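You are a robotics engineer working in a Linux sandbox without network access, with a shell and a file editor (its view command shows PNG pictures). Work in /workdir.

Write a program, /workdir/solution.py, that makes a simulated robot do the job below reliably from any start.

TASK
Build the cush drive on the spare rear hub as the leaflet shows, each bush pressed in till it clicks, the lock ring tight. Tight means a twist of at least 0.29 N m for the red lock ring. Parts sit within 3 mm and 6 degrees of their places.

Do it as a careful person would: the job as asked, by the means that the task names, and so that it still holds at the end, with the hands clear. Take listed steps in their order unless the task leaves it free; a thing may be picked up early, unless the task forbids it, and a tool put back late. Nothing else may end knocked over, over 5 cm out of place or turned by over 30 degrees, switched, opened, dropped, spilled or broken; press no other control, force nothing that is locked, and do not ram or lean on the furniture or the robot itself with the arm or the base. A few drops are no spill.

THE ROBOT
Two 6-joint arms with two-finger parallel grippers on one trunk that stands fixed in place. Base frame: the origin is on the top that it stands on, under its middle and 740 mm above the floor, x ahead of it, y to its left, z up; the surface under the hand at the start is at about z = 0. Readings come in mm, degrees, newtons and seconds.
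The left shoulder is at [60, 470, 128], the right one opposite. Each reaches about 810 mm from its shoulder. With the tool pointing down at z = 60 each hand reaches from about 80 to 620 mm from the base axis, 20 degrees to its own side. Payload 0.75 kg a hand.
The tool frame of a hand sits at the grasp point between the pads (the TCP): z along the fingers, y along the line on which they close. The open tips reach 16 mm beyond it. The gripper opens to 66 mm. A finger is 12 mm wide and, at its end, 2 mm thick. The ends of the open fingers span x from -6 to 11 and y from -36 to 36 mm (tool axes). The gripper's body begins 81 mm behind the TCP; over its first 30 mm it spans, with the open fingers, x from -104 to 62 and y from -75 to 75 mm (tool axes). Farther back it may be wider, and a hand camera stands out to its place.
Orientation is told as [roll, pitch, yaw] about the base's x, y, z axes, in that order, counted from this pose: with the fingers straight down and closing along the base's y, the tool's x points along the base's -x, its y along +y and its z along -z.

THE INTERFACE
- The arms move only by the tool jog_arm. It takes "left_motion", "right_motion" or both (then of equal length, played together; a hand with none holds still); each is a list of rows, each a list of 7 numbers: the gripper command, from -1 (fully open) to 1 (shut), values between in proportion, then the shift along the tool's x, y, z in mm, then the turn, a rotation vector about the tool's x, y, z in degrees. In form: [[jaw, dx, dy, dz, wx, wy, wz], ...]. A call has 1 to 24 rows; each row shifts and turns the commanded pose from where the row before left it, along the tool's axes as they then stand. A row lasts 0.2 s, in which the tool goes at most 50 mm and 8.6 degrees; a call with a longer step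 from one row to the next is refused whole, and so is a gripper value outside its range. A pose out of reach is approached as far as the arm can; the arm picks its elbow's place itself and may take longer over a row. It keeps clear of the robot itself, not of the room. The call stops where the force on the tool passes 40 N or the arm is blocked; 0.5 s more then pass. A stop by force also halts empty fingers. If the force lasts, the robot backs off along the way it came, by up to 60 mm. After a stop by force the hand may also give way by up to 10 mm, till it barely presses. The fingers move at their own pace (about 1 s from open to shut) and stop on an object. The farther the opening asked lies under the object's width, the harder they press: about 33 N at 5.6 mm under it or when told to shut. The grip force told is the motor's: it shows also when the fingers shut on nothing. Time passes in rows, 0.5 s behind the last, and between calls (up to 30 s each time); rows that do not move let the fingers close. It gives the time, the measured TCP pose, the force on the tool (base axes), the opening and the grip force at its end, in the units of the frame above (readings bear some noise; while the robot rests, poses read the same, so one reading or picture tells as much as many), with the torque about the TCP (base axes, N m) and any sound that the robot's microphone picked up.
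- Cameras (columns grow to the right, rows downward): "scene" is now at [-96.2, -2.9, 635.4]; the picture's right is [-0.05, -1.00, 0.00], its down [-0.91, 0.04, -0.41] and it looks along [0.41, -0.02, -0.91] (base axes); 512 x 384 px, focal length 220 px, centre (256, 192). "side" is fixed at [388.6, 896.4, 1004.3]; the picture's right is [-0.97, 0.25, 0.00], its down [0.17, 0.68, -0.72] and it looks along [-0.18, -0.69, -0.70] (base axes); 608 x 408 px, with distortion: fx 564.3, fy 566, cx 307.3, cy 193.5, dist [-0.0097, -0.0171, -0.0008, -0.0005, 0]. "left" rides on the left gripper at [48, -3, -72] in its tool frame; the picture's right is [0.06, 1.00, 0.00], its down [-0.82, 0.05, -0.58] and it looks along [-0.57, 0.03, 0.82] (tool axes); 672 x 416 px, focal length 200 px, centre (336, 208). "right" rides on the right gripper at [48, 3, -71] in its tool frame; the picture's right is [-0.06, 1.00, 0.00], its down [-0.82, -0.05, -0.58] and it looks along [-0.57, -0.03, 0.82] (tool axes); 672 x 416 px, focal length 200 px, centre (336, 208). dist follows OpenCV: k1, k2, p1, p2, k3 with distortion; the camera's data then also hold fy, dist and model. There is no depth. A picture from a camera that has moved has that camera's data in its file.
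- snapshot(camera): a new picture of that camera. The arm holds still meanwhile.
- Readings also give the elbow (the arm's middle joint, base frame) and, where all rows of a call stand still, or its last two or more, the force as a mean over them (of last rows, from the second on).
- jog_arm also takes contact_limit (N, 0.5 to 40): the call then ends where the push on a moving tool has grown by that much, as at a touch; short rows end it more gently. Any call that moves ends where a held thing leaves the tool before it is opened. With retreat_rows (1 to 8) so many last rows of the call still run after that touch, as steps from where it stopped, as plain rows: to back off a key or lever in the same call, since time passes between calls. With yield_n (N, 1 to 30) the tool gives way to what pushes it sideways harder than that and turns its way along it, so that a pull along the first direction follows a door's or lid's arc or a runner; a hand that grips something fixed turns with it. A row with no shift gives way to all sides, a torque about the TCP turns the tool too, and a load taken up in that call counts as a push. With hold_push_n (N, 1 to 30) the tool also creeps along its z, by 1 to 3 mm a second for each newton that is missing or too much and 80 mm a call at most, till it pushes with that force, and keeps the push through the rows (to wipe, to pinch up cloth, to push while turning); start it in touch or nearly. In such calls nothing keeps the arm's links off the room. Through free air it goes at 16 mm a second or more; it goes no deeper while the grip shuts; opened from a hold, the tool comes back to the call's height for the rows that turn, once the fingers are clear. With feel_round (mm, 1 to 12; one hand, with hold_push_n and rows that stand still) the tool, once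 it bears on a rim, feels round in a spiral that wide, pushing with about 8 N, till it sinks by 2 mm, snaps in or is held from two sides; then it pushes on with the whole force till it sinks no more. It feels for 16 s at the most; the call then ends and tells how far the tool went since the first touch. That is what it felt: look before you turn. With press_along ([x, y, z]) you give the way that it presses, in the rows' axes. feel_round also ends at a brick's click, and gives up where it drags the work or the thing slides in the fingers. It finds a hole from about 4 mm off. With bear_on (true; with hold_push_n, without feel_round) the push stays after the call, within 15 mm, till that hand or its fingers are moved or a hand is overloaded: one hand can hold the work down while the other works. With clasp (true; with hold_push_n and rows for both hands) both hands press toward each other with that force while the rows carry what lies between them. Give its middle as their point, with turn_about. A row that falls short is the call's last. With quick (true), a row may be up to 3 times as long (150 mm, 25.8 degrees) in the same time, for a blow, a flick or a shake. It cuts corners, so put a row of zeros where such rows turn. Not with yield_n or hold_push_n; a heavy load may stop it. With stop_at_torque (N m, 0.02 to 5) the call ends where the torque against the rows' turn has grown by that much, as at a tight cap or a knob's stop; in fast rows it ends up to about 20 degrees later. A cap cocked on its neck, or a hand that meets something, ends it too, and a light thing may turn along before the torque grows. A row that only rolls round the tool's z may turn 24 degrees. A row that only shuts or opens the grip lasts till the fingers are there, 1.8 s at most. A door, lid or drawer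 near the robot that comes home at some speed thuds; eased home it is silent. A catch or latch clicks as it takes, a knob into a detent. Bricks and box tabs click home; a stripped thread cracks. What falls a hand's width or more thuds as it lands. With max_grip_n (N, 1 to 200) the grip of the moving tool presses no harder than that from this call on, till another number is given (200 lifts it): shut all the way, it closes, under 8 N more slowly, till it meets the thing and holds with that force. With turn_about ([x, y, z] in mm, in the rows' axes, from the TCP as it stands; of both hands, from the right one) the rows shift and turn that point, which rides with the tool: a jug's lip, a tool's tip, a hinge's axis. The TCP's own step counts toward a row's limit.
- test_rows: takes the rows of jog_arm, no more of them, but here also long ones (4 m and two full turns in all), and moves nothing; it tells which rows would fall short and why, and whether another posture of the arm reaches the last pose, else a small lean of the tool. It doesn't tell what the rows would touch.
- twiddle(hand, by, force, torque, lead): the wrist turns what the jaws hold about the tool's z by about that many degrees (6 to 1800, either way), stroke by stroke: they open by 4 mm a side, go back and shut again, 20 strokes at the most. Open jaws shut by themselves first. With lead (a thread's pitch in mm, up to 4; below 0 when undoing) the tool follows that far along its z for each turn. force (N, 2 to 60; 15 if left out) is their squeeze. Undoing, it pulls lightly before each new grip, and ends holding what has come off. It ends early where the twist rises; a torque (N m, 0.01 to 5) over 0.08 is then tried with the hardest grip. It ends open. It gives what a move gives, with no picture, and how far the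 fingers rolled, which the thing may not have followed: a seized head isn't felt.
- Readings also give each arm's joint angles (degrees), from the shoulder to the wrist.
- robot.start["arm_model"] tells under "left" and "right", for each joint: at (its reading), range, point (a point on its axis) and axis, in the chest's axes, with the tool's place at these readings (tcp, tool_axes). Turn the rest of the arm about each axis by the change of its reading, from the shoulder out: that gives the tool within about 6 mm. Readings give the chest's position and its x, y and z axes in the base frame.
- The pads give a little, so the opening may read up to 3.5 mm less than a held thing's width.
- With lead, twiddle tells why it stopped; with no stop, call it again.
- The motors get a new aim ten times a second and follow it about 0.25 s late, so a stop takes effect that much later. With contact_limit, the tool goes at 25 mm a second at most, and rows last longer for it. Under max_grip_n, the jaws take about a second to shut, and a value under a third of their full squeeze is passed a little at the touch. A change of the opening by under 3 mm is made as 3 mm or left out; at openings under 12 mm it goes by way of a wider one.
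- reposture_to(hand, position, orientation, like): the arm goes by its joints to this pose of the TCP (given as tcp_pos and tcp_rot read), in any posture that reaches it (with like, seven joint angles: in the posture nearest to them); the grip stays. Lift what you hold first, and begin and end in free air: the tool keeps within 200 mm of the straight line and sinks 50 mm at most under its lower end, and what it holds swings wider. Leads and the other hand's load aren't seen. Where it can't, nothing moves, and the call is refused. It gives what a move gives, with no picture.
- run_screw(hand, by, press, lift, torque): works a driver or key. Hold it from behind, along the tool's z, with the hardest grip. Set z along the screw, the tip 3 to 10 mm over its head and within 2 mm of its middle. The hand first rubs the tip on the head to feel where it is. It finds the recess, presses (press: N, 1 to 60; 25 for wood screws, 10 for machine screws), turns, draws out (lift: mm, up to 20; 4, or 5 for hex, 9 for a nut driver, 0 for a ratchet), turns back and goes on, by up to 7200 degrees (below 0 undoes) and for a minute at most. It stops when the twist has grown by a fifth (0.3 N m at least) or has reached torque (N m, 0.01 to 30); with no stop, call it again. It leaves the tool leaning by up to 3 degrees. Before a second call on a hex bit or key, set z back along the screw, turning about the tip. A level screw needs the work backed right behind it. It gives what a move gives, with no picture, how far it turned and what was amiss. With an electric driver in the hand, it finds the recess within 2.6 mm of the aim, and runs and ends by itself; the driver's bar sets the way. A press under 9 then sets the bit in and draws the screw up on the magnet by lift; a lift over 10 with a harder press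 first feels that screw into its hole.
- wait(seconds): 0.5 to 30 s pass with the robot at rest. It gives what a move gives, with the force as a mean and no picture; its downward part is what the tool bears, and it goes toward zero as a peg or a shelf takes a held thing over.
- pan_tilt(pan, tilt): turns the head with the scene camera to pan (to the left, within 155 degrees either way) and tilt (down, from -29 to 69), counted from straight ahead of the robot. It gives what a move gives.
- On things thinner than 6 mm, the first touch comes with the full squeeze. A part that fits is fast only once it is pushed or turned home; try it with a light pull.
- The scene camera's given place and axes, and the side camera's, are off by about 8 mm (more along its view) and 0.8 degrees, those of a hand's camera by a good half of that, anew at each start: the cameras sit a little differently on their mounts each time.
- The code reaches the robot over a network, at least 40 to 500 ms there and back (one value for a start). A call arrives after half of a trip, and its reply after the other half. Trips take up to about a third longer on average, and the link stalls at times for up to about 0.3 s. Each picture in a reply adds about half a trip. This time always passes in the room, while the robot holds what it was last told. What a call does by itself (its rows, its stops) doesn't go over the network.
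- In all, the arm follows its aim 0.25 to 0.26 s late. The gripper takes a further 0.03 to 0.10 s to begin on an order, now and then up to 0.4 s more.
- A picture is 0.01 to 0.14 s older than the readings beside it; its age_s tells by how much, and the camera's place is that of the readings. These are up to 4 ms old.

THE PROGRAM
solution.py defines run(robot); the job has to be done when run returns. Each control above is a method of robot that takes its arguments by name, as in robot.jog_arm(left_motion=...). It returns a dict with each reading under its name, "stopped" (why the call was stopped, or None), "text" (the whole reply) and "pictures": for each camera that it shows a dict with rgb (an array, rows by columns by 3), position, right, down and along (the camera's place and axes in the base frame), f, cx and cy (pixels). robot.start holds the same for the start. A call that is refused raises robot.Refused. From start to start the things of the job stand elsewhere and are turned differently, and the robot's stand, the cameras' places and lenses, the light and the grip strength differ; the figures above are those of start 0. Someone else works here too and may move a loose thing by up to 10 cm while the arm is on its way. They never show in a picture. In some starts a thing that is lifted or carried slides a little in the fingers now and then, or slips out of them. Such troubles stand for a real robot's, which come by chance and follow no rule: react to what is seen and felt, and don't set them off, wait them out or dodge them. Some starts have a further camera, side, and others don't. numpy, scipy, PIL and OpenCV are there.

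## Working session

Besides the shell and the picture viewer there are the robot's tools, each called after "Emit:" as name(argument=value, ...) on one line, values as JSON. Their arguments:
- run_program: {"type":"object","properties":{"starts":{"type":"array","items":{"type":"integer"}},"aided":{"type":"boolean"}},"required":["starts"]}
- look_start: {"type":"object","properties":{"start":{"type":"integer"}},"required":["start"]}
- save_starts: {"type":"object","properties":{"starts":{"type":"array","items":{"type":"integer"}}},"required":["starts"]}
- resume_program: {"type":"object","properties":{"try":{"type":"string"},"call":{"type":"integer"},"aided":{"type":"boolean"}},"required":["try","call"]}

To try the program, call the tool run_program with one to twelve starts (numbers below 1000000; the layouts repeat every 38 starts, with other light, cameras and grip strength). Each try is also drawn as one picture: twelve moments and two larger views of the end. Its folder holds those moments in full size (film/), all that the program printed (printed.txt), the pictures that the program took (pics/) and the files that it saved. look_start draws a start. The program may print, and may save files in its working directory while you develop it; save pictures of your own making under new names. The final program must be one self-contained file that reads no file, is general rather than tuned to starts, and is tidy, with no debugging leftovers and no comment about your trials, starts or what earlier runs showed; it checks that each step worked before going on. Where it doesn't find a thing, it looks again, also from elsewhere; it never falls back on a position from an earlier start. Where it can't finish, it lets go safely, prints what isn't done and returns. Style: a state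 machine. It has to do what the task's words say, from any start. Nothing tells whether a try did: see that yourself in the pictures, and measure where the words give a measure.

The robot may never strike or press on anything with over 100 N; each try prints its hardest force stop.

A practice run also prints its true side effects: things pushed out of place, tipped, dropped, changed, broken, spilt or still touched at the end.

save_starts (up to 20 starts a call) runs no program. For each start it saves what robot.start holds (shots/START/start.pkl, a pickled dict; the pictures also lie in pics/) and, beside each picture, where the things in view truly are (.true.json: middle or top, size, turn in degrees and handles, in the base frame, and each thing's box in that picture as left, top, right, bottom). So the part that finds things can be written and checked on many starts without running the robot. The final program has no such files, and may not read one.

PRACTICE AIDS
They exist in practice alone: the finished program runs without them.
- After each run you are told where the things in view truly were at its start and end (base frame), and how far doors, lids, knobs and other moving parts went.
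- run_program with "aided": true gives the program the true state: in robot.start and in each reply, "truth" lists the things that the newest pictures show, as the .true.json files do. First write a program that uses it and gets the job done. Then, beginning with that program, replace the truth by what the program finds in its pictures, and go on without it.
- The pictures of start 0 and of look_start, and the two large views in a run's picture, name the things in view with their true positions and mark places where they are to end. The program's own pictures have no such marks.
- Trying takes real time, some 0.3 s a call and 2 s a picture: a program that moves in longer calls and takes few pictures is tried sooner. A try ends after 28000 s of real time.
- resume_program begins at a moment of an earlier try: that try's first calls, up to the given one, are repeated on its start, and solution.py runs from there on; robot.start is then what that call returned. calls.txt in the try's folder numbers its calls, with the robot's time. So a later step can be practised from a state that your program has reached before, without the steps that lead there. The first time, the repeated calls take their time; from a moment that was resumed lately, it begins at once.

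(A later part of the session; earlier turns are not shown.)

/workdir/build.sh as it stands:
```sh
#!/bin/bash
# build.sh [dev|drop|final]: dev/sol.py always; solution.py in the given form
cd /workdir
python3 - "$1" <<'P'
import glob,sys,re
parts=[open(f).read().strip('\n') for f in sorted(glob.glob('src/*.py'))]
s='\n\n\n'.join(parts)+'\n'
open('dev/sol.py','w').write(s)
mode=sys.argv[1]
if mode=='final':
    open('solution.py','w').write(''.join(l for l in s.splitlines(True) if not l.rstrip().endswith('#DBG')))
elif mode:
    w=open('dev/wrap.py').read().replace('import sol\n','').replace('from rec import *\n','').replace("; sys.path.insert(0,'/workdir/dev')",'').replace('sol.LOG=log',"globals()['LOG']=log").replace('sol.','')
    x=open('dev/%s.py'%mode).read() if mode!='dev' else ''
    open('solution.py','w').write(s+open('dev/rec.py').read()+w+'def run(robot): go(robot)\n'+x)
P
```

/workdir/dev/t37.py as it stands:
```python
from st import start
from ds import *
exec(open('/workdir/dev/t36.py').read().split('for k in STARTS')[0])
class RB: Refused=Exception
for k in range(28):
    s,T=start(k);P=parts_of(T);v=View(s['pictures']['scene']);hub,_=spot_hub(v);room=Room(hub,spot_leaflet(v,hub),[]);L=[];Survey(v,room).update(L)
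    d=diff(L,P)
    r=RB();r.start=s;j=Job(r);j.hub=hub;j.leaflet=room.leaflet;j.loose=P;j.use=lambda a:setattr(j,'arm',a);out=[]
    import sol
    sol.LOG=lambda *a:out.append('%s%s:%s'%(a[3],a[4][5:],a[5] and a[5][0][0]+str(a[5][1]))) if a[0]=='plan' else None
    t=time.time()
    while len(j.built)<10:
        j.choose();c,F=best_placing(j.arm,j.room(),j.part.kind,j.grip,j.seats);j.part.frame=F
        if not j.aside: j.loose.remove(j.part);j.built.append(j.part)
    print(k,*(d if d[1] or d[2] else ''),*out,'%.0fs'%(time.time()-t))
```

```bash
cd /workdir; cat src/d_room.py src/e_survey.py
```

```text
# ---------------------------------------------------------------- keeping clear

ENTRY_LEAN = 12.0


def slab(xs, ys, z, pad):
    """Points (x, y, z, pad) that cover a rectangle across the tool."""
    x, y = np.meshgrid(*[np.linspace(low, high, 1 + math.ceil((high - low) / 14)) for low, high in (xs, ys)])
    return np.stack([x.ravel(), y.ravel(), np.full(x.size, z), np.full(x.size, pad)], 1)


HAND_BODY = np.concatenate([slab((-38, 25), (-77, 77), -75, 5), slab((25, 62), (-14, 14), -70, 6),
                            slab((-120, -45), (-35, 35), -99, 5), slab((-120, -115), (-35, 35), -138, 5),
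                            [(0, 0, z, 50) for z in (-150, -180, -210)]])
FINGER_BODY = np.concatenate([slab(xs, (0, thickness), z, 0) for z, xs, thickness in (
    (16, (-2, 9), 3), (8, (-4, 11), 6), (0, (-7, 13), 10), (-9, (-10, 16), 14), (-18, (-14, 20), 18),
    (-31, (-21, 25), 23), (-45, (-28, 30), 27), (-60, (-26, 26), 28))])


def hand_points(opening):
    finger = FINGER_BODY + [0, opening / 2, 0, 0]
    return np.concatenate([HAND_BODY, finger, finger * [1, -1, 1, 1]])


def load_points(kind, hold):
    """Points round the underside of a part that lies at `hold` in the tool's frame."""
    circles = [arc((0, 0, 0), radius, 6 + int(radius / 2), 0).points for radius in np.arange(kind.radius, 0, -16)]
    points = apply(hold, np.concatenate(circles + [np.zeros((1, 3))]))
    return np.column_stack([points, np.zeros(len(points))])


class Room:
    """What stands on the bench: upright columns (x, y, radius, top), boxes and the leaflet."""

    ROBOT = [(0, 0, 53, 34), (0, 0, 47, 54), (0, 0, 35, 100)] \
        + [(*shoulder(side)[:2], radius, top) for side in SIGN for radius, top in ((102, 20), (79, 175))]
    MAST = (-15, 0, 33, 700)
    # In the axes of the hub's stand: the cans, and as (x, y, half length, half width, top) its plate and the pans.
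    CANS = [(370, 480, 40, 216), (370, -480, 40, 216), (250, -486, 47, 68)]
    BOXES = np.array([(0, 0, 85, 85, 8), (195, 480, 244, 77, 21), (195, -480, 244, 77, 21)], float)

    def __init__(self, hub, leaflet, parts):
        self.bench, self.leaflet = at_height(hub, 0), leaflet
        fixed = [(0, 0, 76, HUB_TOP - 4), (0, 0, AXLE_RADIUS, AXLE_TOP)] + self.CANS
        self.columns = np.array([self.MAST] + self.ROBOT
                                + [(*apply(self.bench, (x, y, 0))[:2], radius, top) for x, y, radius, top in fixed]
                                + [column for part in parts for column in part.columns()], float)

    def beside_boxes(self, points):
        """How far each point lies to the side of each box."""
        offsets = apply(inverse(self.bench), points)[:, None, :2] - self.BOXES[:, :2]
        return (np.abs(offsets) - self.BOXES[:, 2:4]).max(axis=2)

    def clearance(self, tool, body):
        points, pads = apply(tool, body[:, :3]), body[:, 3]
        if (points[:, 2] - pads).min() < 0:
            return 0.0
        near = self.columns[np.hypot(*(self.columns[:, :2] - tool[:2, 3]).T) < self.columns[:, 2] + 260]
        aside = np.hypot(points[:, :1] - near[:, 0], points[:, 1:2] - near[:, 1]) - near[:, 2]
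        to_columns = np.maximum(aside, points[:, 2:] - near[:, 3]).min(axis=1, initial=99.0)
        to_boxes = np.maximum(self.beside_boxes(points), points[:, 2:] - self.BOXES[:, 4]).min(axis=1)
        x, y, z = apply(inverse(self.leaflet), points).T
        to_leaflet = np.maximum(LEAFLET_SLOPE * z - x, np.abs(y) - LEAFLET_HALF_WIDTH - 10)
        return float((np.minimum.reduce([to_columns, to_boxes, to_leaflet]) - pads).min())

    def solids(self, margin):
        """Sets of points whose convex hulls cover what stands here."""
        for column in self.columns[1:]:
            yield np.concatenate(rims(column, column[2] + margin, np.linspace(0, column[3], 2 + int(column[3] / 40))))
        yield np.concatenate([rims((-0.19 * height, 0), 30 + margin, [height])[0] for height in range(0, 401, 50)])
        for x, y, length, width, top in self.BOXES:
            yield apply(self.bench, grid(1, 0.25, (0, 1)) * (length + margin, width + margin, top) + (x, y, 0))
        sheet = grid(1, 0.25, np.linspace(0, 1, 8)) * (50 + margin, LEAFLET_HALF_WIDTH + 3 * margin, 280) + (50, 0, 0)
        yield apply(self.leaflet, sheet + sheet[:, 2:] * (LEAFLET_SLOPE, 0, 0))

    def places(self, step):
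        """Places all over the bench's top."""
        x, y = np.meshgrid(np.arange(-335, 400, step), np.arange(-410, 410, step))
        places = np.column_stack([x.ravel(), y.ravel(), np.zeros(x.size)])
        return apply(self.bench, places)

    def on_top(self, places):
        """The places, each lifted onto what stands there."""
        bearing = self.columns[self.columns[:, 2] > AXLE_RADIUS]
        on_columns = np.hypot(places[:, :1] - bearing[:, 0], places[:, 1:2] - bearing[:, 1]) < bearing[:, 2]
        on_boxes = self.beside_boxes(places) < 0
        tops = np.column_stack([on_columns * bearing[:, 3], on_boxes * self.BOXES[:, 4]]).max(axis=1)
        return np.column_stack([places[:, :2], tops])


class Part:
    def __init__(self, kind, frame):
        self.kind, self.frame = kind, frame

    @property
    def place(self):
        return self.frame[:3, 3]

    @property
    def middle(self):
        return apply(self.frame, UP * self.kind.height / 2)

    @property
    def bottom(self):
        """The height of its lowest point."""
        ends = apply(self.frame, [(0, 0, 0), (0, 0, self.kind.height)])
        return ends[:, 2].min() - self.kind.radius * math.sin(math.radians(lean(self.frame)))

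    def covers(self, place):
        return flat_distance(self.place, place) < self.kind.radius + 8

    def columns(self):
        slope = math.sin(math.radians(lean(self.frame)))
        return [(*self.middle[:2], radius, apply(self.frame, UP * top)[2] + radius * slope)
                for radius, top in self.kind.steps]


def strain(arm, room, tools, body):
    """How awkward some poses are for an arm; infinite if one is out of reach or touches something."""
    angles = np.array([arm.q_for(tool) for tool in tools])
    if np.any(angles < JOINT_LOW) or np.any(angles > JOINT_HIGH) or arm.is_barred(tools[0]):
        return math.inf
    gap = room.clearance(tools[0], body)
    if gap < 1:
        return math.inf
    stretch = max(0, 55 - angles[:, 2].min())
    return (0.12 * max(0, 14 - gap) ** 2 + 0.015 * stretch ** 2 + 0.01 * abs(angles[0, 5]) + 0.03 * abs(angles[0, 3])
            + 30 * abs(tools[0][2, 1]))


def eased(kind, frame, grip):
    """A part's frame on the bench, leant or laid so that a hand that holds it from the side keeps off the top."""
    slant = 180 - lean(grip)
    if slant <= 38 or frame[2, 3] > 0:
        return frame
    angle = slant - 38 if slant < 79 else 90
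    return frame @ pose(UP * kind.radius * math.sin(math.radians(angle)), rot(angle * toward(heading(grip[:, 2]) + 90)))


def leant(seat, grip, angle, depth=0.0, back=0.0):
    """The tool's pose that leans a bush to the camera, its low edge `depth` below and `back` from the pocket's rim."""
    way, rim = toward(heading((seat @ grip)[:, 0])), at_height(seat, HUB_TOP)
    edge = rim[:3, 3] + BUSH.radius * way
    return pose(edge - back * way - depth * UP, rot(angle * np.cross(UP, way))) @ pose(-edge) @ rim @ grip


def fingertips_on(seat, tool):
    """The tool's pose, turned like `tool`, that sets the fingertips on a seated bush."""
    yaw = heading(-tool[:, 0])
    tilt = math.degrees(math.asin(tool[:3, 2] @ toward(yaw)))
    return hand_pose(seat[:3, 3] + UP * (BUSH.height + 1), yaw, tilt) @ pose([-4, 0, -FINGER_TIP])


def best_placing(arm, room, kind, grip, seats):
    """The easiest of some seats, and of the turns that the part allows there: (strain, the part's frame)."""
    body, options = hand_points(kind.release), []
    for seat in seats:
        for turn in range(0, 360, kind.period or 15):
            frame = eased(kind, seat @ spin(turn), grip)
            tool = frame @ grip
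            cost = strain(arm, room, [tool, raised(tool, kind.hover - kind.seat)], body)
            if kind is BUSH and seat[2, 3] > 0 and cost < math.inf:
                axle_in_view = 1 - tool[:2, 0] @ seat[:2, 0]
                cost += 2 * axle_in_view + min(strain(arm, room, [leant(frame, grip, ENTRY_LEAN)], body), 25)
            options.append((cost, frame))
    return min(options, key=lambda option: option[0])


def plan_grasp(arms, room, part, seats):
    """The easiest way to take a part to one of its seats: (strain, arm, tool pose in the part's frame)."""
    kind, best = part.kind, (math.inf, None, None)
    frame = raised(part.frame, max(0.0, -part.bottom))  # It cannot lie below the bench, wherever it is seen.
    for tilt_cost, grips in kind.grips(frame):
        for arm in arms:
            if tilt_cost >= best[0]:
                continue
            body = hand_points(kind.opening)
            picks = [(tilt_cost + strain(arm, room, [frame @ grip, raised(frame @ grip, 15)], body), grip)
                     for grip in grips]
            for cost, grip in sorted(picks, key=lambda pick: pick[0])[:4 if kind.period else 1]:
                if cost < best[0]:
                    cost += best_placing(arm, room, kind, grip, seats)[0]
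                    best = min(best, (cost, arm, grip), key=lambda plan: plan[0])
    return best


def plan_way(arm, room, goal, body):
    """Poses that take the hand up, across and down to the goal: the lowest way that keeps clear."""
    start, options = arm.tool, []
    lowest = max(start[2, 3], goal[2, 3])
    midway = heading(goal[:3, 3] - shoulder(arm.side)) / 2
    between = shoulder(arm.side) + 300 * toward(midway)
    for height in np.arange(lowest, max(lowest + 1, 250), 25):
        ends = [at_height(start, height), at_height(goal, height)]
        swings = [rot_z(midway - heading(end[:3, 3] - shoulder(arm.side))) for end in ends]
        turning = [pose([*between[:2], height], swing @ end[:3, :3]) for swing, end in zip(swings, ends)]
        for way in (ends, [ends[0], *turning, ends[1]]):
            angles = [arm.q_near(tool) for tool in way]
            route = [q for pair in zip(angles, angles[1:]) for q in arm.between(*pair, 20)]
            gaps = [room.clearance(arm.true_tool(q, arm.errors), body) for q in angles[:1] + route]
            if min(gaps) >= min(18, gaps[0] - 1, gaps[-1] - 1) and min(gaps) > 6:
                return way + [goal]
            options.append((min(gaps), way + [goal]))
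    return max(options, key=lambda option: option[0])[1]
# ---------------------------------------------------------------- finding the loose parts

def ramp(values, low, high):
    return np.clip((values - low) / (high - low), 0, 1)


class Survey:
    """Searches one picture for loose parts, the large ones first."""

    FAINT = 0.33

    def __init__(self, view, room):
        self.view, self.room, self.behind_fingers = copy.copy(view), room, view.hidden
        for solid in room.solids(3 + view.eye[2] / 100):
            self.view.hide_solid(solid)
        self.reach = 1.2 * view.eye[2] + 40
        places = room.places(3.0)
        self.places = places[np.hypot(*(places - view.eye).T[:2]) < self.reach]
        pixels = view.project(places[::7])
        colours = nearest(view.colour, pixels[self.view.shows(pixels)])
        greys = colours[colours.min(axis=1) > 0.65 * colours.max(axis=1)]
        balanced = view.colour / (np.median(greys, axis=0) if len(greys) > 20 else 128)
        self.hue, self.saturation, self.value = cv2.split(cv2.cvtColor(np.float32(balanced), cv2.COLOR_RGB2HSV))

    def likeness(self, kind):
        """How much each pixel looks like the kind's core."""
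        if kind.hues is None:
            return ramp(self.value, *kind.darkness) * ramp(self.saturation * self.value, 0.2, 0.1)
        low, high = kind.hues
        beside = np.abs(wrap(self.hue - (low + high) / 2)) - (high - low) / 2
        return ramp(beside, 3, 0) * ramp(self.saturation, 0.15, 0.4) * ramp(self.value, 0.12, 0.25)

    def shown(self, kind, place):
        return self.view.shows(self.view.project(place + np.concatenate([kind.core, kind.halo[-1]]))).mean()

    def scores(self, kind, likeness, places):
        inner = self.view.project(places[:, None] + kind.core)
        outer = self.view.project(places[:, None, None] + kind.halo)
        shown, clear = self.view.shows(inner), self.view.shows(outer).all(axis=1)
        filled = (nearest(likeness, inner) * shown).sum(axis=1) / np.maximum(shown.sum(axis=1), 0.6 * len(kind.core))
        spilt = np.where(clear, nearest(likeness, outer).min(axis=1), 0.0 if kind.hues else 0.7).mean(axis=1)
        return filled - spilt

    def spot(self, kind, places):
        """Yields (frame, score) of what looks like the kind at some places, the best first."""
        likeness = self.likeness(kind)
        probes = self.view.project(places[:, None] + kind.core[::5])
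        places = places[(nearest(likeness, probes) * self.view.shows(probes)).mean(axis=1) > 0.2]
        for _ in range(7):
            scores = self.scores(kind, likeness, places) if len(places) else np.zeros(0)
            places, scores = places[scores > self.FAINT], scores[scores > self.FAINT]
            if not len(places):
                return
            near = np.hypot(*(places - places[scores.argmax()]).T[:2]) < (12 if kind is FLANGE else 1.6 * kind.radius)
            frame, score = pose(places[near & (scores > scores.max() - 0.06)].mean(axis=0)), scores.max()
            if kind is FLANGE:
                frames = [frame @ spin(turn) for turn in range(0, 72, 6)]
                frame, score = slide_model(self.view, [self.value / 0.15], kind.outline, frames, grid(4, 2), 1.5, 1.0)
            yield frame, score
            places = places[~near]

    def hide(self, part):
        for column in part.columns():
            self.view.hide_solid(np.concatenate(rims(column, column[2] + 1, (part.place[2], column[3]))))

    def hunches(self, kind, known):
        """What might be a part that has fallen over or onto something, as (score, part)."""
        self.view.hidden = self.behind_fingers
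        for part in known:
            if part.kind is kind:
                self.hide(part)
        places = self.room.on_top(self.places)
        places = places[(places[:, 2] < AXLE_TOP) & (apply(inverse(self.room.leaflet), places)[:, 0] < 0)]
        return [(score, Part(kind, frame)) for frame, score in self.spot(kind, places)]

    def update(self, parts, certain=None):
        """Brings a list of loose parts up to date; the one that is `certain` stays as it is."""
        for kind in (SPROCKET, RING, BUSH, SPACER, FLANGE, COLLAR):
            unseen = [part for part in parts if part.kind is kind]
            for frame, score in self.spot(kind, self.places + UP * kind.foot):
                place = frame[:3, 3]
                shown = self.shown(kind, place) if score > kind.least_score else 0
                known = min(unseen, key=lambda part: flat_distance(part.place, place), default=None)
                if known and flat_distance(known.place, place) < 22 + kind.radius / 3:
                    unseen.remove(known)
                    if known is not certain and shown > 0.85:
                        known.frame = frame
                elif shown > 0.65 and (kind.hues or not any(part.covers(place) for part in parts)):
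                    parts.append(Part(kind, frame))
                else:
                    continue
                self.hide(Part(kind, frame))
            for part in unseen:
                in_reach = flat_distance(part.place, self.view.eye) < self.reach - 20
                if part is not certain and in_reach and self.shown(kind, part.place) > 0.85:
                    parts.remove(part)
```

```bash
cd /workdir; ./build.sh dev; cd dev; sed -i 's/for k in range(28)/for k in range(38)/' t37.py; export OMP_NUM_THREADS=1; (nohup python3 t37.py > t37.out 2>&1 &) ; sleep 1; echo started
```

```text
started
```

Emit:
run_program(starts=[28,31,66,67,68,69,70,71,72,73,74,75])

```text
start 28: the program ran to its end; ended at 645 s after 530 calls; force stops 0; side effects: none; picture: runs/056_start28/film.png
truly, at the start (base frame, mm): blue inner spacer middle [432.0, 18.0, 6.0], turned 177.0 degrees; five-pin drive flange middle [374.0, 230.0, 24.0], turned 82.0 degrees; quick-change sprocket middle [371.0, -268.0, 23.0], turned -72.0 degrees; black axle collar middle [24.0, -164.0, 10.0], turned -54.0 degrees; orange cush bush middle [174.0, 324.0, 14.0], turned 32.0 degrees; orange cush bush middle [446.0, 80.0, 14.0], turned -31.0 degrees; orange cush bush middle [364.0, 69.0, 14.0], turned 100.0 degrees; orange cush bush middle [83.0, -98.0, 14.0], turned -80.0 degrees; orange cush bush middle [412.0, -65.0, 14.0], turned 64.0 degrees; red lock ring middle [210.0, -325.0, 7.0], turned 60.0 degrees; black sprocket rest middle [371.0, -268.0, 10.0], turned -82.0 degrees; cush drive leaflet middle [633.0, 12.0, 133.0], turned -91.0 degrees
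truly, at the end (base frame, mm): blue inner spacer middle [285.0, -31.0, 84.0], turned -169.0 degrees; five-pin drive flange middle [282.0, -28.0, 97.0], turned 51.0 degrees; quick-change sprocket middle [285.0, -30.0, 101.0], turned -21.0 degrees; black axle collar middle [285.0, -30.0, 130.0], turned -52.0 degrees; orange cush bush middle [250.0, -2.0, 76.0], turned 55.0 degrees; orange cush bush middle [302.0, 13.0, 76.0], turned -71.0 degrees; orange cush bush middle [332.0, -32.0, 76.0], turned 52.0 degrees; orange cush bush middle [247.0, -56.0, 76.0], turned -112.0 degrees; orange cush bush middle [298.0, -75.0, 76.0], turned 143.0 degrees; red lock ring middle [286.0, -30.0, 111.0], turned 97.0 degrees; black sprocket rest middle [371.0, -268.0, 10.0], turned -82.0 degrees; steel drip pan middle [461.0, -518.0, 10.0], turned -92.0 degrees; steel drip pan middle [500.0, 441.0, 10.0], turned -92.0 degrees; awning hub grease tin middle [515.0, -525.0, 34.0], turned -92.0 degrees; awning contact spray can middle [635.0, -525.0, 107.0], turned -92.0 degrees; awning chain lube can middle [675.0, 434.0, 107.0], turned -92.0 degrees
The cush drive is built.

start 31: the program ran to its end; ended at 801 s after 588 calls; force stops 0; side effects: none; picture: runs/056_start31/film.png
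truly, at the start (base frame, mm): blue inner spacer middle [481.0, 263.0, 6.0], turned -97.0 degrees; five-pin drive flange middle [403.0, 154.0, 24.0], turned -168.0 degrees; quick-change sprocket middle [329.0, -241.0, 23.0], turned -88.0 degrees; black axle collar middle [147.0, -61.0, 10.0], turned 73.0 degrees; orange cush bush middle [294.0, 130.0, 14.0], turned -51.0 degrees; orange cush bush middle [266.0, 186.0, 14.0], turned -58.0 degrees; orange cush bush middle [395.0, 49.0, 14.0], turned 61.0 degrees; orange cush bush middle [154.0, 46.0, 14.0], turned 14.0 degrees; orange cush bush middle [106.0, 174.0, 14.0], turned 147.0 degrees; red lock ring middle [453.0, -25.0, 7.0], turned 75.0 degrees; black sprocket rest middle [329.0, -241.0, 10.0], turned -98.0 degrees; cush drive leaflet middle [635.0, -48.0, 133.0], turned -82.0 degrees; steel drip pan middle [452.0, 429.0, 10.0], turned -86.0 degrees
truly, at the end (base frame, mm): blue inner spacer middle [290.0, -62.0, 84.0], turned -139.0 degrees; five-pin drive flange middle [291.0, -67.0, 97.0], turned -159.0 degrees; quick-change sprocket middle [290.0, -63.0, 101.0], turned -87.0 degrees; black axle collar middle [290.0, -63.0, 130.0], turned 131.0 degrees; orange cush bush middle [254.0, -92.0, 76.0], turned -56.0 degrees; orange cush bush middle [251.0, -38.0, 76.0], turned -85.0 degrees; orange cush bush middle [307.0, -106.0, 76.0], turned -92.0 degrees; orange cush bush middle [336.0, -60.0, 76.0], turned 102.0 degrees; orange cush bush middle [301.0, -18.0, 76.0], turned 133.0 degrees; red lock ring middle [290.0, -63.0, 111.0], turned 73.0 degrees; steel drip pan middle [452.0, 429.0, 10.0], turned -86.0 degrees; black sprocket rest middle [329.0, -241.0, 10.0], turned -98.0 degrees; steel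 drip pan middle [517.0, -528.0, 10.0], turned -86.0 degrees; awning chain lube can middle [626.0, 441.0, 107.0], turned -86.0 degrees; awning hub grease tin middle [572.0, -530.0, 34.0], turned -86.0 degrees; awning contact spray can middle [692.0, -516.0, 107.0], turned -86.0 degrees
The cush drive is built.

start 66: the program ran to its end; ended at 747 s after 535 calls; force stops 0; side effects: none; picture: runs/056_start66/film.png
truly, at the start (base frame, mm): blue inner spacer middle [432.0, 18.0, 6.0], turned 177.0 degrees; five-pin drive flange middle [374.0, 230.0, 24.0], turned 82.0 degrees; quick-change sprocket middle [371.0, -269.0, 23.0], turned -72.0 degrees; black axle collar middle [24.0, -164.0, 10.0], turned -54.0 degrees; orange cush bush middle [175.0, 324.0, 14.0], turned 32.0 degrees; orange cush bush middle [446.0, 80.0, 14.0], turned -31.0 degrees; orange cush bush middle [364.0, 69.0, 14.0], turned 100.0 degrees; orange cush bush middle [83.0, -98.0, 14.0], turned -80.0 degrees; orange cush bush middle [412.0, -66.0, 14.0], turned 64.0 degrees; red lock ring middle [210.0, -325.0, 7.0], turned 60.0 degrees; black sprocket rest middle [371.0, -269.0, 10.0], turned -82.0 degrees; cush drive leaflet middle [633.0, 12.0, 133.0], turned -91.0 degrees; steel drip pan middle [501.0, 441.0, 10.0], turned -92.0 degrees
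truly, at the end (base frame, mm): blue inner spacer middle [286.0, -31.0, 84.0], turned 177.0 degrees; five-pin drive flange middle [282.0, -28.0, 97.0], turned 51.0 degrees; quick-change sprocket middle [286.0, -30.0, 101.0], turned -21.0 degrees; black axle collar middle [286.0, -30.0, 130.0], turned -53.0 degrees; orange cush bush middle [250.0, -2.0, 76.0], turned 39.0 degrees; orange cush bush middle [302.0, 13.0, 76.0], turned -59.0 degrees; orange cush bush middle [298.0, -75.0, 76.0], turned 125.0 degrees; orange cush bush middle [247.0, -56.0, 76.0], turned -134.0 degrees; orange cush bush middle [332.0, -32.0, 76.0], turned -132.0 degrees; red lock ring middle [286.0, -30.0, 111.0], turned 79.0 degrees; black sprocket rest middle [371.0, -268.0, 10.0], turned -82.0 degrees; steel drip pan middle [460.0, -518.0, 10.0], turned -92.0 degrees; steel drip pan middle [501.0, 441.0, 10.0], turned -92.0 degrees; awning hub grease tin middle [515.0, -525.0, 34.0], turned -92.0 degrees; awning contact spray can middle [635.0, -526.0, 107.0], turned -92.0 degrees; awning chain lube can middle [675.0, 434.0, 107.0], turned -92.0 degrees
The cush drive is built.

start 67: the program ran to its end; ended at 688 s after 573 calls; force stops 0; side effects: none; picture: runs/056_start67/film.png
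truly, at the start (base frame, mm): blue inner spacer middle [150.0, 166.0, 6.0], turned 22.0 degrees; five-pin drive flange middle [426.0, 240.0, 24.0], turned 88.0 degrees; quick-change sprocket middle [358.0, -326.0, 23.0], turned -93.0 degrees; black axle collar middle [201.0, -281.0, 10.0], turned 100.0 degrees; orange cush bush middle [348.0, 142.0, 14.0], turned 112.0 degrees; orange cush bush middle [237.0, 119.0, 14.0], turned 154.0 degrees; orange cush bush middle [293.0, 275.0, 14.0], turned -18.0 degrees; orange cush bush middle [38.0, 248.0, 14.0], turned -25.0 degrees; orange cush bush middle [133.0, 50.0, 14.0], turned 69.0 degrees; red lock ring middle [172.0, -178.0, 7.0], turned 141.0 degrees; black sprocket rest middle [358.0, -326.0, 10.0], turned -103.0 degrees; cush drive leaflet middle [614.0, -104.0, 133.0], turned -97.0 degrees; steel drip pan middle [514.0, 421.0, 10.0], turned -96.0 degrees
truly, at the end (base frame, mm): blue inner spacer middle [269.0, -36.0, 84.0], turned 16.0 degrees; five-pin drive flange middle [265.0, -33.0, 97.0], turned 47.0 degrees; quick-change sprocket middle [268.0, -36.0, 101.0], turned -169.0 degrees; black axle collar middle [268.0, -36.0, 130.0], turned 108.0 degrees; orange cush bush middle [228.0, -58.0, 76.0], turned 157.0 degrees; orange cush bush middle [278.0, -81.0, 76.0], turned 148.0 degrees; orange cush bush middle [234.0, -5.0, 76.0], turned -39.0 degrees; orange cush bush middle [287.0, 6.0, 76.0], turned -33.0 degrees; orange cush bush middle [314.0, -40.0, 76.0], turned 153.0 degrees; red lock ring middle [268.0, -36.0, 111.0], turned 131.0 degrees; black sprocket rest middle [358.0, -325.0, 10.0], turned -103.0 degrees; steel drip pan middle [411.0, -534.0, 10.0], turned -96.0 degrees; awning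 hub grease tin middle [465.0, -545.0, 34.0], turned -96.0 degrees; steel drip pan middle [514.0, 421.0, 10.0], turned -96.0 degrees; awning contact spray can middle [585.0, -552.0, 107.0], turned -96.0 degrees; awning chain lube can middle [688.0, 402.0, 107.0], turned -96.0 degrees
The cush drive is built.

start 68: the program ran to its end; ended at 892 s after 517 calls; force stops 0; side effects: none; picture: runs/056_start68/film.png
truly, at the start (base frame, mm): blue inner spacer middle [68.0, 160.0, 6.0], turned 95.0 degrees; five-pin drive flange middle [439.0, 319.0, 24.0], turned -54.0 degrees; quick-change sprocket middle [339.0, -250.0, 23.0], turned -99.0 degrees; black axle collar middle [157.0, -102.0, 10.0], turned -115.0 degrees; orange cush bush middle [152.0, 131.0, 14.0], turned -145.0 degrees; orange cush bush middle [96.0, -55.0, 14.0], turned 72.0 degrees; orange cush bush middle [250.0, 286.0, 14.0], turned 169.0 degrees; orange cush bush middle [95.0, -118.0, 14.0], turned -165.0 degrees; orange cush bush middle [266.0, 363.0, 14.0], turned 3.0 degrees; red lock ring middle [335.0, -119.0, 7.0], turned 63.0 degrees; steel drip pan middle [427.0, 499.0, 10.0], turned -85.0 degrees; awning chain lube can middle [601.0, 516.0, 107.0], turned -85.0 degrees; black sprocket rest middle [339.0, -250.0, 10.0], turned -109.0 degrees; steel drip pan middle [515.0, -456.0, 10.0], turned -85.0 degrees; awning hub grease tin middle [571.0, -456.0, 34.0], turned -85.0 degrees; awning contact spray can middle [690.0, -440.0, 107.0], turned -85.0 degrees
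truly, at the end (base frame, mm): blue inner spacer middle [277.0, 4.0, 84.0], turned 178.0 degrees; five-pin drive flange middle [278.0, 8.0, 97.0], turned -13.0 degrees; quick-change sprocket middle [277.0, 4.0, 101.0], turned 131.0 degrees; black axle collar middle [277.0, 3.0, 130.0], turned -108.0 degrees; orange cush bush middle [242.0, -27.0, 76.0], turned -43.0 degrees; orange cush bush middle [323.0, 8.0, 76.0], turned -5.0 degrees; orange cush bush middle [287.0, 48.0, 76.0], turned 115.0 degrees; orange cush bush middle [295.0, -39.0, 76.0], turned -148.0 degrees; orange cush bush middle [237.0, 27.0, 76.0], turned -22.0 degrees; red lock ring middle [277.0, 3.0, 111.0], turned 15.0 degrees; steel drip pan middle [427.0, 499.0, 10.0], turned -85.0 degrees; black sprocket rest middle [339.0, -250.0, 10.0], turned -109.0 degrees; steel drip pan middle [515.0, -456.0, 10.0], turned -85.0 degrees; awning chain lube can middle [601.0, 516.0, 107.0], turned -85.0 degrees; awning hub grease tin middle [571.0, -456.0, 34.0], turned -85.0 degrees; awning contact spray can middle [690.0, -440.0, 107.0], turned -85.0 degrees
The cush drive is built.

start 69: the program ran to its end; ended at 765 s after 566 calls; force stops 0; side effects: none; picture: runs/056_start69/film.png
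truly, at the start (base frame, mm): blue inner spacer middle [481.0, 263.0, 6.0], turned -97.0 degrees; five-pin drive flange middle [403.0, 154.0, 24.0], turned -168.0 degrees; quick-change sprocket middle [329.0, -241.0, 23.0], turned -88.0 degrees; black axle collar middle [147.0, -61.0, 10.0], turned 73.0 degrees; orange cush bush middle [294.0, 130.0, 14.0], turned -51.0 degrees; orange cush bush middle [266.0, 186.0, 14.0], turned -58.0 degrees; orange cush bush middle [395.0, 49.0, 14.0], turned 61.0 degrees; orange cush bush middle [154.0, 46.0, 14.0], turned 14.0 degrees; orange cush bush middle [106.0, 174.0, 14.0], turned 147.0 degrees; red lock ring middle [453.0, -25.0, 7.0], turned 75.0 degrees; black sprocket rest middle [329.0, -241.0, 10.0], turned -98.0 degrees; cush drive leaflet middle [635.0, -48.0, 133.0], turned -82.0 degrees; steel drip pan middle [452.0, 429.0, 10.0], turned -86.0 degrees
truly, at the end (base frame, mm): blue inner spacer middle [290.0, -63.0, 84.0], turned -138.0 degrees; five-pin drive flange middle [291.0, -67.0, 97.0], turned -159.0 degrees; quick-change sprocket middle [290.0, -63.0, 101.0], turned -86.0 degrees; black axle collar middle [290.0, -63.0, 130.0], turned 121.0 degrees; orange cush bush middle [254.0, -92.0, 76.0], turned -63.0 degrees; orange cush bush middle [251.0, -38.0, 76.0], turned -42.0 degrees; orange cush bush middle [307.0, -106.0, 76.0], turned -90.0 degrees; orange cush bush middle [336.0, -60.0, 76.0], turned 118.0 degrees; orange cush bush middle [301.0, -18.0, 76.0], turned 125.0 degrees; red lock ring middle [290.0, -63.0, 111.0], turned 71.0 degrees; steel drip pan middle [452.0, 429.0, 10.0], turned -86.0 degrees; black sprocket rest middle [329.0, -241.0, 10.0], turned -98.0 degrees; steel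 drip pan middle [517.0, -528.0, 10.0], turned -86.0 degrees; awning chain lube can middle [626.0, 441.0, 107.0], turned -86.0 degrees; awning hub grease tin middle [572.0, -530.0, 34.0], turned -86.0 degrees; awning contact spray can middle [692.0, -516.0, 107.0], turned -86.0 degrees
The cush drive is built.

start 70: the program ran to its end; ended at 812 s after 589 calls; force stops 0; side effects: none; picture: runs/056_start70/film.png
truly, at the start (base frame, mm): blue inner spacer middle [263.0, 95.0, 6.0], turned 156.0 degrees; five-pin drive flange middle [384.0, 103.0, 24.0], turned 49.0 degrees; quick-change sprocket middle [374.0, -232.0, 23.0], turned -61.0 degrees; black axle collar middle [184.0, -260.0, 10.0], turned 56.0 degrees; orange cush bush middle [254.0, 156.0, 14.0], turned -8.0 degrees; orange cush bush middle [443.0, -47.0, 14.0], turned 44.0 degrees; orange cush bush middle [127.0, 163.0, 14.0], turned -6.0 degrees; orange cush bush middle [93.0, -40.0, 14.0], turned -41.0 degrees; orange cush bush middle [132.0, -113.0, 14.0], turned 82.0 degrees; red lock ring middle [139.0, -185.0, 7.0], turned 86.0 degrees; black sprocket rest middle [374.0, -232.0, 10.0], turned -71.0 degrees; cush drive leaflet middle [620.0, -106.0, 133.0], turned -85.0 degrees; steel drip pan middle [433.0, 422.0, 10.0], turned -86.0 degrees
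truly, at the end (base frame, mm): blue inner spacer middle [272.0, -71.0, 84.0], turned -178.0 degrees; five-pin drive flange middle [268.0, -68.0, 97.0], turned 57.0 degrees; quick-change sprocket middle [272.0, -71.0, 101.0], turned -15.0 degrees; black axle collar middle [271.0, -71.0, 130.0], turned 60.0 degrees; orange cush bush middle [233.0, -46.0, 76.0], turned 20.0 degrees; orange cush bush middle [289.0, -113.0, 76.0], turned 58.0 degrees; orange cush bush middle [283.0, -26.0, 76.0], turned -14.0 degrees; orange cush bush middle [318.0, -68.0, 76.0], turned 101.0 degrees; orange cush bush middle [237.0, -100.0, 76.0], turned 34.0 degrees; red lock ring middle [272.0, -71.0, 111.0], turned 78.0 degrees; steel drip pan middle [433.0, 422.0, 10.0], turned -86.0 degrees; black sprocket rest middle [374.0, -232.0, 10.0], turned -71.0 degrees; steel drip pan middle [500.0, -536.0, 10.0], turned -86.0 degrees; awning chain lube can middle [608.0, 434.0, 107.0], turned -86.0 degrees; awning hub grease tin middle [555.0, -537.0, 34.0], turned -86.0 degrees; awning contact spray can middle [674.0, -524.0, 107.0], turned -86.0 degrees
The cush drive is built.

start 71: the program ran to its end; ended at 777 s after 508 calls; force stops 0; side effects: none; picture: runs/056_start71/film.png
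truly, at the start (base frame, mm): blue inner spacer middle [346.0, 131.0, 6.0], turned -107.0 degrees; five-pin drive flange middle [196.0, 246.0, 24.0], turned 176.0 degrees; quick-change sprocket middle [328.0, -197.0, 23.0], turned -94.0 degrees; black axle collar middle [170.0, -212.0, 10.0], turned 74.0 degrees; orange cush bush middle [469.0, 59.0, 14.0], turned -152.0 degrees; orange cush bush middle [194.0, 152.0, 14.0], turned -31.0 degrees; orange cush bush middle [476.0, 225.0, 14.0], turned -108.0 degrees; orange cush bush middle [494.0, -2.0, 14.0], turned 166.0 degrees; orange cush bush middle [181.0, 341.0, 14.0], turned 9.0 degrees; red lock ring middle [144.0, -113.0, 7.0], turned -25.0 degrees; steel drip pan middle [455.0, -494.0, 10.0], turned -93.0 degrees; awning hub grease tin middle [510.0, -502.0, 34.0], turned -93.0 degrees; awning contact spray can middle [630.0, -504.0, 107.0], turned -93.0 degrees; black sprocket rest middle [328.0, -197.0, 10.0], turned -104.0 degrees
truly, at the end (base frame, mm): blue inner spacer middle [287.0, -4.0, 84.0], turned 130.0 degrees; five-pin drive flange middle [289.0, -8.0, 97.0], turned -166.0 degrees; quick-change sprocket middle [287.0, -4.0, 101.0], turned -166.0 degrees; black axle collar middle [288.0, -5.0, 130.0], turned 81.0 degrees; orange cush bush middle [299.0, -49.0, 76.0], turned 173.0 degrees; orange cush bush middle [249.0, -29.0, 76.0], turned 61.0 degrees; orange cush bush middle [304.0, 39.0, 76.0], turned -145.0 degrees; orange cush bush middle [334.0, -7.0, 76.0], turned 109.0 degrees; orange cush bush middle [252.0, 25.0, 76.0], turned 14.0 degrees; red lock ring middle [288.0, -4.0, 111.0], turned -152.0 degrees; steel drip pan middle [455.0, -494.0, 10.0], turned -93.0 degrees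; awning hub grease tin middle [510.0, -502.0, 34.0], turned -93.0 degrees; black sprocket rest middle [328.0, -197.0, 10.0], turned -104.0 degrees; steel drip pan middle [509.0, 464.0, 10.0], turned -93.0 degrees; awning contact spray can middle [630.0, -504.0, 107.0], turned -93.0 degrees; awning chain lube can middle [684.0, 454.0, 107.0], turned -93.0 degrees
The cush drive is built.

start 72: the program ran to its end; ended at 869 s after 624 calls; force stops 0; side effects: none; picture: runs/056_start72/film.png
truly, at the start (base frame, mm): blue inner spacer middle [399.0, -86.0, 6.0], turned -169.0 degrees; five-pin drive flange middle [423.0, 97.0, 24.0], turned 111.0 degrees; quick-change sprocket middle [352.0, -346.0, 23.0], turned -77.0 degrees; black axle collar middle [164.0, -58.0, 10.0], turned -179.0 degrees; orange cush bush middle [202.0, 226.0, 14.0], turned 152.0 degrees; orange cush bush middle [274.0, 62.0, 14.0], turned 164.0 degrees; orange cush bush middle [96.0, -69.0, 14.0], turned -48.0 degrees; orange cush bush middle [127.0, -163.0, 14.0], turned -42.0 degrees; orange cush bush middle [197.0, 103.0, 14.0], turned -93.0 degrees; red lock ring middle [148.0, -281.0, 7.0], turned -4.0 degrees; black sprocket rest middle [352.0, -346.0, 10.0], turned -87.0 degrees; cush drive leaflet middle [623.0, -74.0, 133.0], turned -91.0 degrees
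truly, at the end (base frame, mm): blue inner spacer middle [287.0, -90.0, 84.0], turned 88.0 degrees; five-pin drive flange middle [283.0, -87.0, 97.0], turned 53.0 degrees; quick-change sprocket middle [287.0, -90.0, 101.0], turned -19.0 degrees; black axle collar middle [287.0, -90.0, 130.0], turned 126.0 degrees; orange cush bush middle [250.0, -63.0, 76.0], turned 137.0 degrees; orange cush bush middle [301.0, -46.0, 76.0], turned 20.0 degrees; orange cush bush middle [333.0, -90.0, 76.0], turned 9.0 degrees; orange cush bush middle [249.0, -117.0, 76.0], turned -63.0 degrees; orange cush bush middle [301.0, -134.0, 76.0], turned -96.0 degrees; red lock ring middle [287.0, -90.0, 111.0], turned -41.0 degrees; black sprocket rest middle [353.0, -346.0, 10.0], turned -87.0 degrees; steel drip pan middle [486.0, 388.0, 10.0], turned -91.0 degrees; steel drip pan middle [477.0, -572.0, 10.0], turned -91.0 degrees; awning hub grease tin middle [532.0, -577.0, 34.0], turned -91.0 degrees; awning chain lube can middle [661.0, 386.0, 107.0], turned -91.0 degrees; awning contact spray can middle [652.0, -574.0, 107.0], turned -91.0 degrees
The cush drive is built.

start 73: the program ran to its end; ended at 715 s after 524 calls; force stops 0; side effects: none; picture: runs/056_start73/film.png
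truly, at the start (base frame, mm): blue inner spacer middle [202.0, 213.0, 6.0], turned 32.0 degrees; five-pin drive flange middle [326.0, 259.0, 24.0], turned -53.0 degrees; quick-change sprocket middle [364.0, -252.0, 23.0], turned -87.0 degrees; black axle collar middle [218.0, -320.0, 10.0], turned 126.0 degrees; orange cush bush middle [75.0, 127.0, 14.0], turned 71.0 degrees; orange cush bush middle [116.0, 274.0, 14.0], turned 78.0 degrees; orange cush bush middle [270.0, 142.0, 14.0], turned 97.0 degrees; orange cush bush middle [90.0, 4.0, 14.0], turned -49.0 degrees; orange cush bush middle [444.0, 24.0, 14.0], turned 95.0 degrees; red lock ring middle [202.0, -185.0, 7.0], turned 41.0 degrees; black sprocket rest middle [364.0, -252.0, 10.0], turned -97.0 degrees; cush drive leaflet middle [587.0, 43.0, 133.0], turned -87.0 degrees; steel drip pan middle [409.0, 483.0, 10.0], turned -86.0 degrees
truly, at the end (base frame, mm): blue inner spacer middle [249.0, -9.0, 84.0], turned 21.0 degrees; five-pin drive flange middle [245.0, -7.0, 97.0], turned 57.0 degrees; quick-change sprocket middle [249.0, -9.0, 101.0], turned 57.0 degrees; black axle collar middle [249.0, -9.0, 130.0], turned 145.0 degrees; orange cush bush middle [295.0, -6.0, 76.0], turned -2.0 degrees; orange cush bush middle [210.0, 15.0, 76.0], turned 109.0 degrees; orange cush bush middle [260.0, 35.0, 76.0], turned 66.0 degrees; orange cush bush middle [266.0, -52.0, 76.0], turned 1.0 degrees; orange cush bush middle [214.0, -39.0, 76.0], turned -18.0 degrees; red lock ring middle [249.0, -9.0, 111.0], turned 173.0 degrees; steel drip pan middle [409.0, 483.0, 10.0], turned -86.0 degrees; black sprocket rest middle [365.0, -252.0, 10.0], turned -97.0 degrees; steel drip pan middle [478.0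, -474.0, 10.0], turned -86.0 degrees; awning hub grease tin middle [533.0, -475.0, 34.0], turned -86.0 degrees; awning chain lube can middle [584.0, 496.0, 107.0], turned -86.0 degrees; awning contact spray can middle [652.0, -462.0, 107.0], turned -86.0 degrees
The cush drive is built.

start 74: the program ran to its end; ended at 848 s after 646 calls; force stops 0; side effects: none; picture: runs/056_start74/film.png
truly, at the start (base frame, mm): blue inner spacer middle [430.0, -48.0, 6.0], turned -82.0 degrees; five-pin drive flange middle [448.0, 163.0, 24.0], turned -21.0 degrees; quick-change sprocket middle [358.0, -261.0, 23.0], turned -105.0 degrees; black axle collar middle [186.0, -179.0, 10.0], turned 46.0 degrees; orange cush bush middle [247.0, 194.0, 14.0], turned 9.0 degrees; orange cush bush middle [423.0, 300.0, 14.0], turned 99.0 degrees; orange cush bush middle [179.0, 261.0, 14.0], turned -110.0 degrees; orange cush bush middle [298.0, 285.0, 14.0], turned 178.0 degrees; orange cush bush middle [428.0, 21.0, 14.0], turned 77.0 degrees; red lock ring middle [444.0, -124.0, 7.0], turned 162.0 degrees; black sprocket rest middle [358.0, -261.0, 10.0], turned -115.0 degrees; cush drive leaflet middle [615.0, -82.0, 133.0], turned -96.0 degrees; steel drip pan middle [525.0, 431.0, 10.0], turned -96.0 degrees
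truly, at the end (base frame, mm): blue inner spacer middle [280.0, -25.0, 84.0], turned -43.0 degrees; five-pin drive flange middle [282.0, -22.0, 97.0], turned -25.0 degrees; quick-change sprocket middle [280.0, -26.0, 101.0], turned -25.0 degrees; black axle collar middle [280.0, -25.0, 130.0], turned 44.0 degrees; orange cush bush middle [326.0, -31.0, 76.0], turned -164.0 degrees; orange cush bush middle [246.0, 5.0, 76.0], turned 74.0 degrees; orange cush bush middle [240.0, -49.0, 76.0], turned -70.0 degrees; orange cush bush middle [299.0, 16.0, 76.0], turned 106.0 degrees; orange cush bush middle [289.0, -71.0, 76.0], turned 33.0 degrees; red lock ring middle [280.0, -26.0, 111.0], turned -64.0 degrees; black sprocket rest middle [358.0, -261.0, 10.0], turned -115.0 degrees; steel drip pan middle [423.0, -524.0, 10.0], turned -96.0 degrees; awning hub grease tin middle [477.0, -535.0, 34.0], turned -96.0 degrees; steel drip pan middle [525.0, 431.0, 10.0], turned -96.0 degrees; awning contact spray can middle [597.0, -542.0, 107.0], turned -96.0 degrees; awning chain lube can middle [699.0, 412.0, 107.0], turned -96.0 degrees
The cush drive is built.

start 75: the program ran to its end; ended at 686 s after 535 calls; force stops 0; side effects: none; picture: runs/056_start75/film.png
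truly, at the start (base frame, mm): blue inner spacer middle [222.0, 124.0, 6.0], turned 159.0 degrees; five-pin drive flange middle [505.0, 130.0, 24.0], turned 103.0 degrees; quick-change sprocket middle [339.0, -284.0, 23.0], turned -85.0 degrees; black axle collar middle [84.0, -263.0, 10.0], turned 169.0 degrees; orange cush bush middle [148.0, -143.0, 14.0], turned 86.0 degrees; orange cush bush middle [427.0, -89.0, 14.0], turned -123.0 degrees; orange cush bush middle [94.0, 47.0, 14.0], turned 39.0 degrees; orange cush bush middle [439.0, 16.0, 14.0], turned 100.0 degrees; orange cush bush middle [190.0, 204.0, 14.0], turned -93.0 degrees; red lock ring middle [139.0, -24.0, 7.0], turned 12.0 degrees; black sprocket rest middle [339.0, -284.0, 10.0], turned -95.0 degrees; cush drive leaflet middle [627.0, -189.0, 133.0], turned -91.0 degrees
truly, at the end (base frame, mm): blue inner spacer middle [276.0, -83.0, 84.0], turned 144.0 degrees; five-pin drive flange middle [272.0, -81.0, 97.0], turned 55.0 degrees; quick-change sprocket middle [276.0, -83.0, 101.0], turned -89.0 degrees; black axle collar middle [275.0, -83.0, 130.0], turned 155.0 degrees; orange cush bush middle [239.0, -111.0, 76.0], turned 58.0 degrees; orange cush bush middle [291.0, -127.0, 76.0], turned -47.0 degrees; orange cush bush middle [322.0, -82.0, 76.0], turned 143.0 degrees; orange cush bush middle [289.0, -39.0, 76.0], turned 78.0 degrees; orange cush bush middle [238.0, -57.0, 76.0], turned -88.0 degrees; red lock ring middle [276.0, -83.0, 111.0], turned 77.0 degrees; black sprocket rest middle [340.0, -284.0, 10.0], turned -95.0 degrees; steel drip pan middle [460.0, 401.0, 10.0], turned -89.0 degrees; steel drip pan middle [481.0, -559.0, 10.0], turned -89.0 degrees; awning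 hub grease tin middle [536.0, -563.0, 34.0], turned -89.0 degrees; awning chain lube can middle [635.0, 405.0, 107.0], turned -89.0 degrees; awning contact spray can middle [656.0, -555.0, 107.0], turned -89.0 degrees
The cush drive is built.
```

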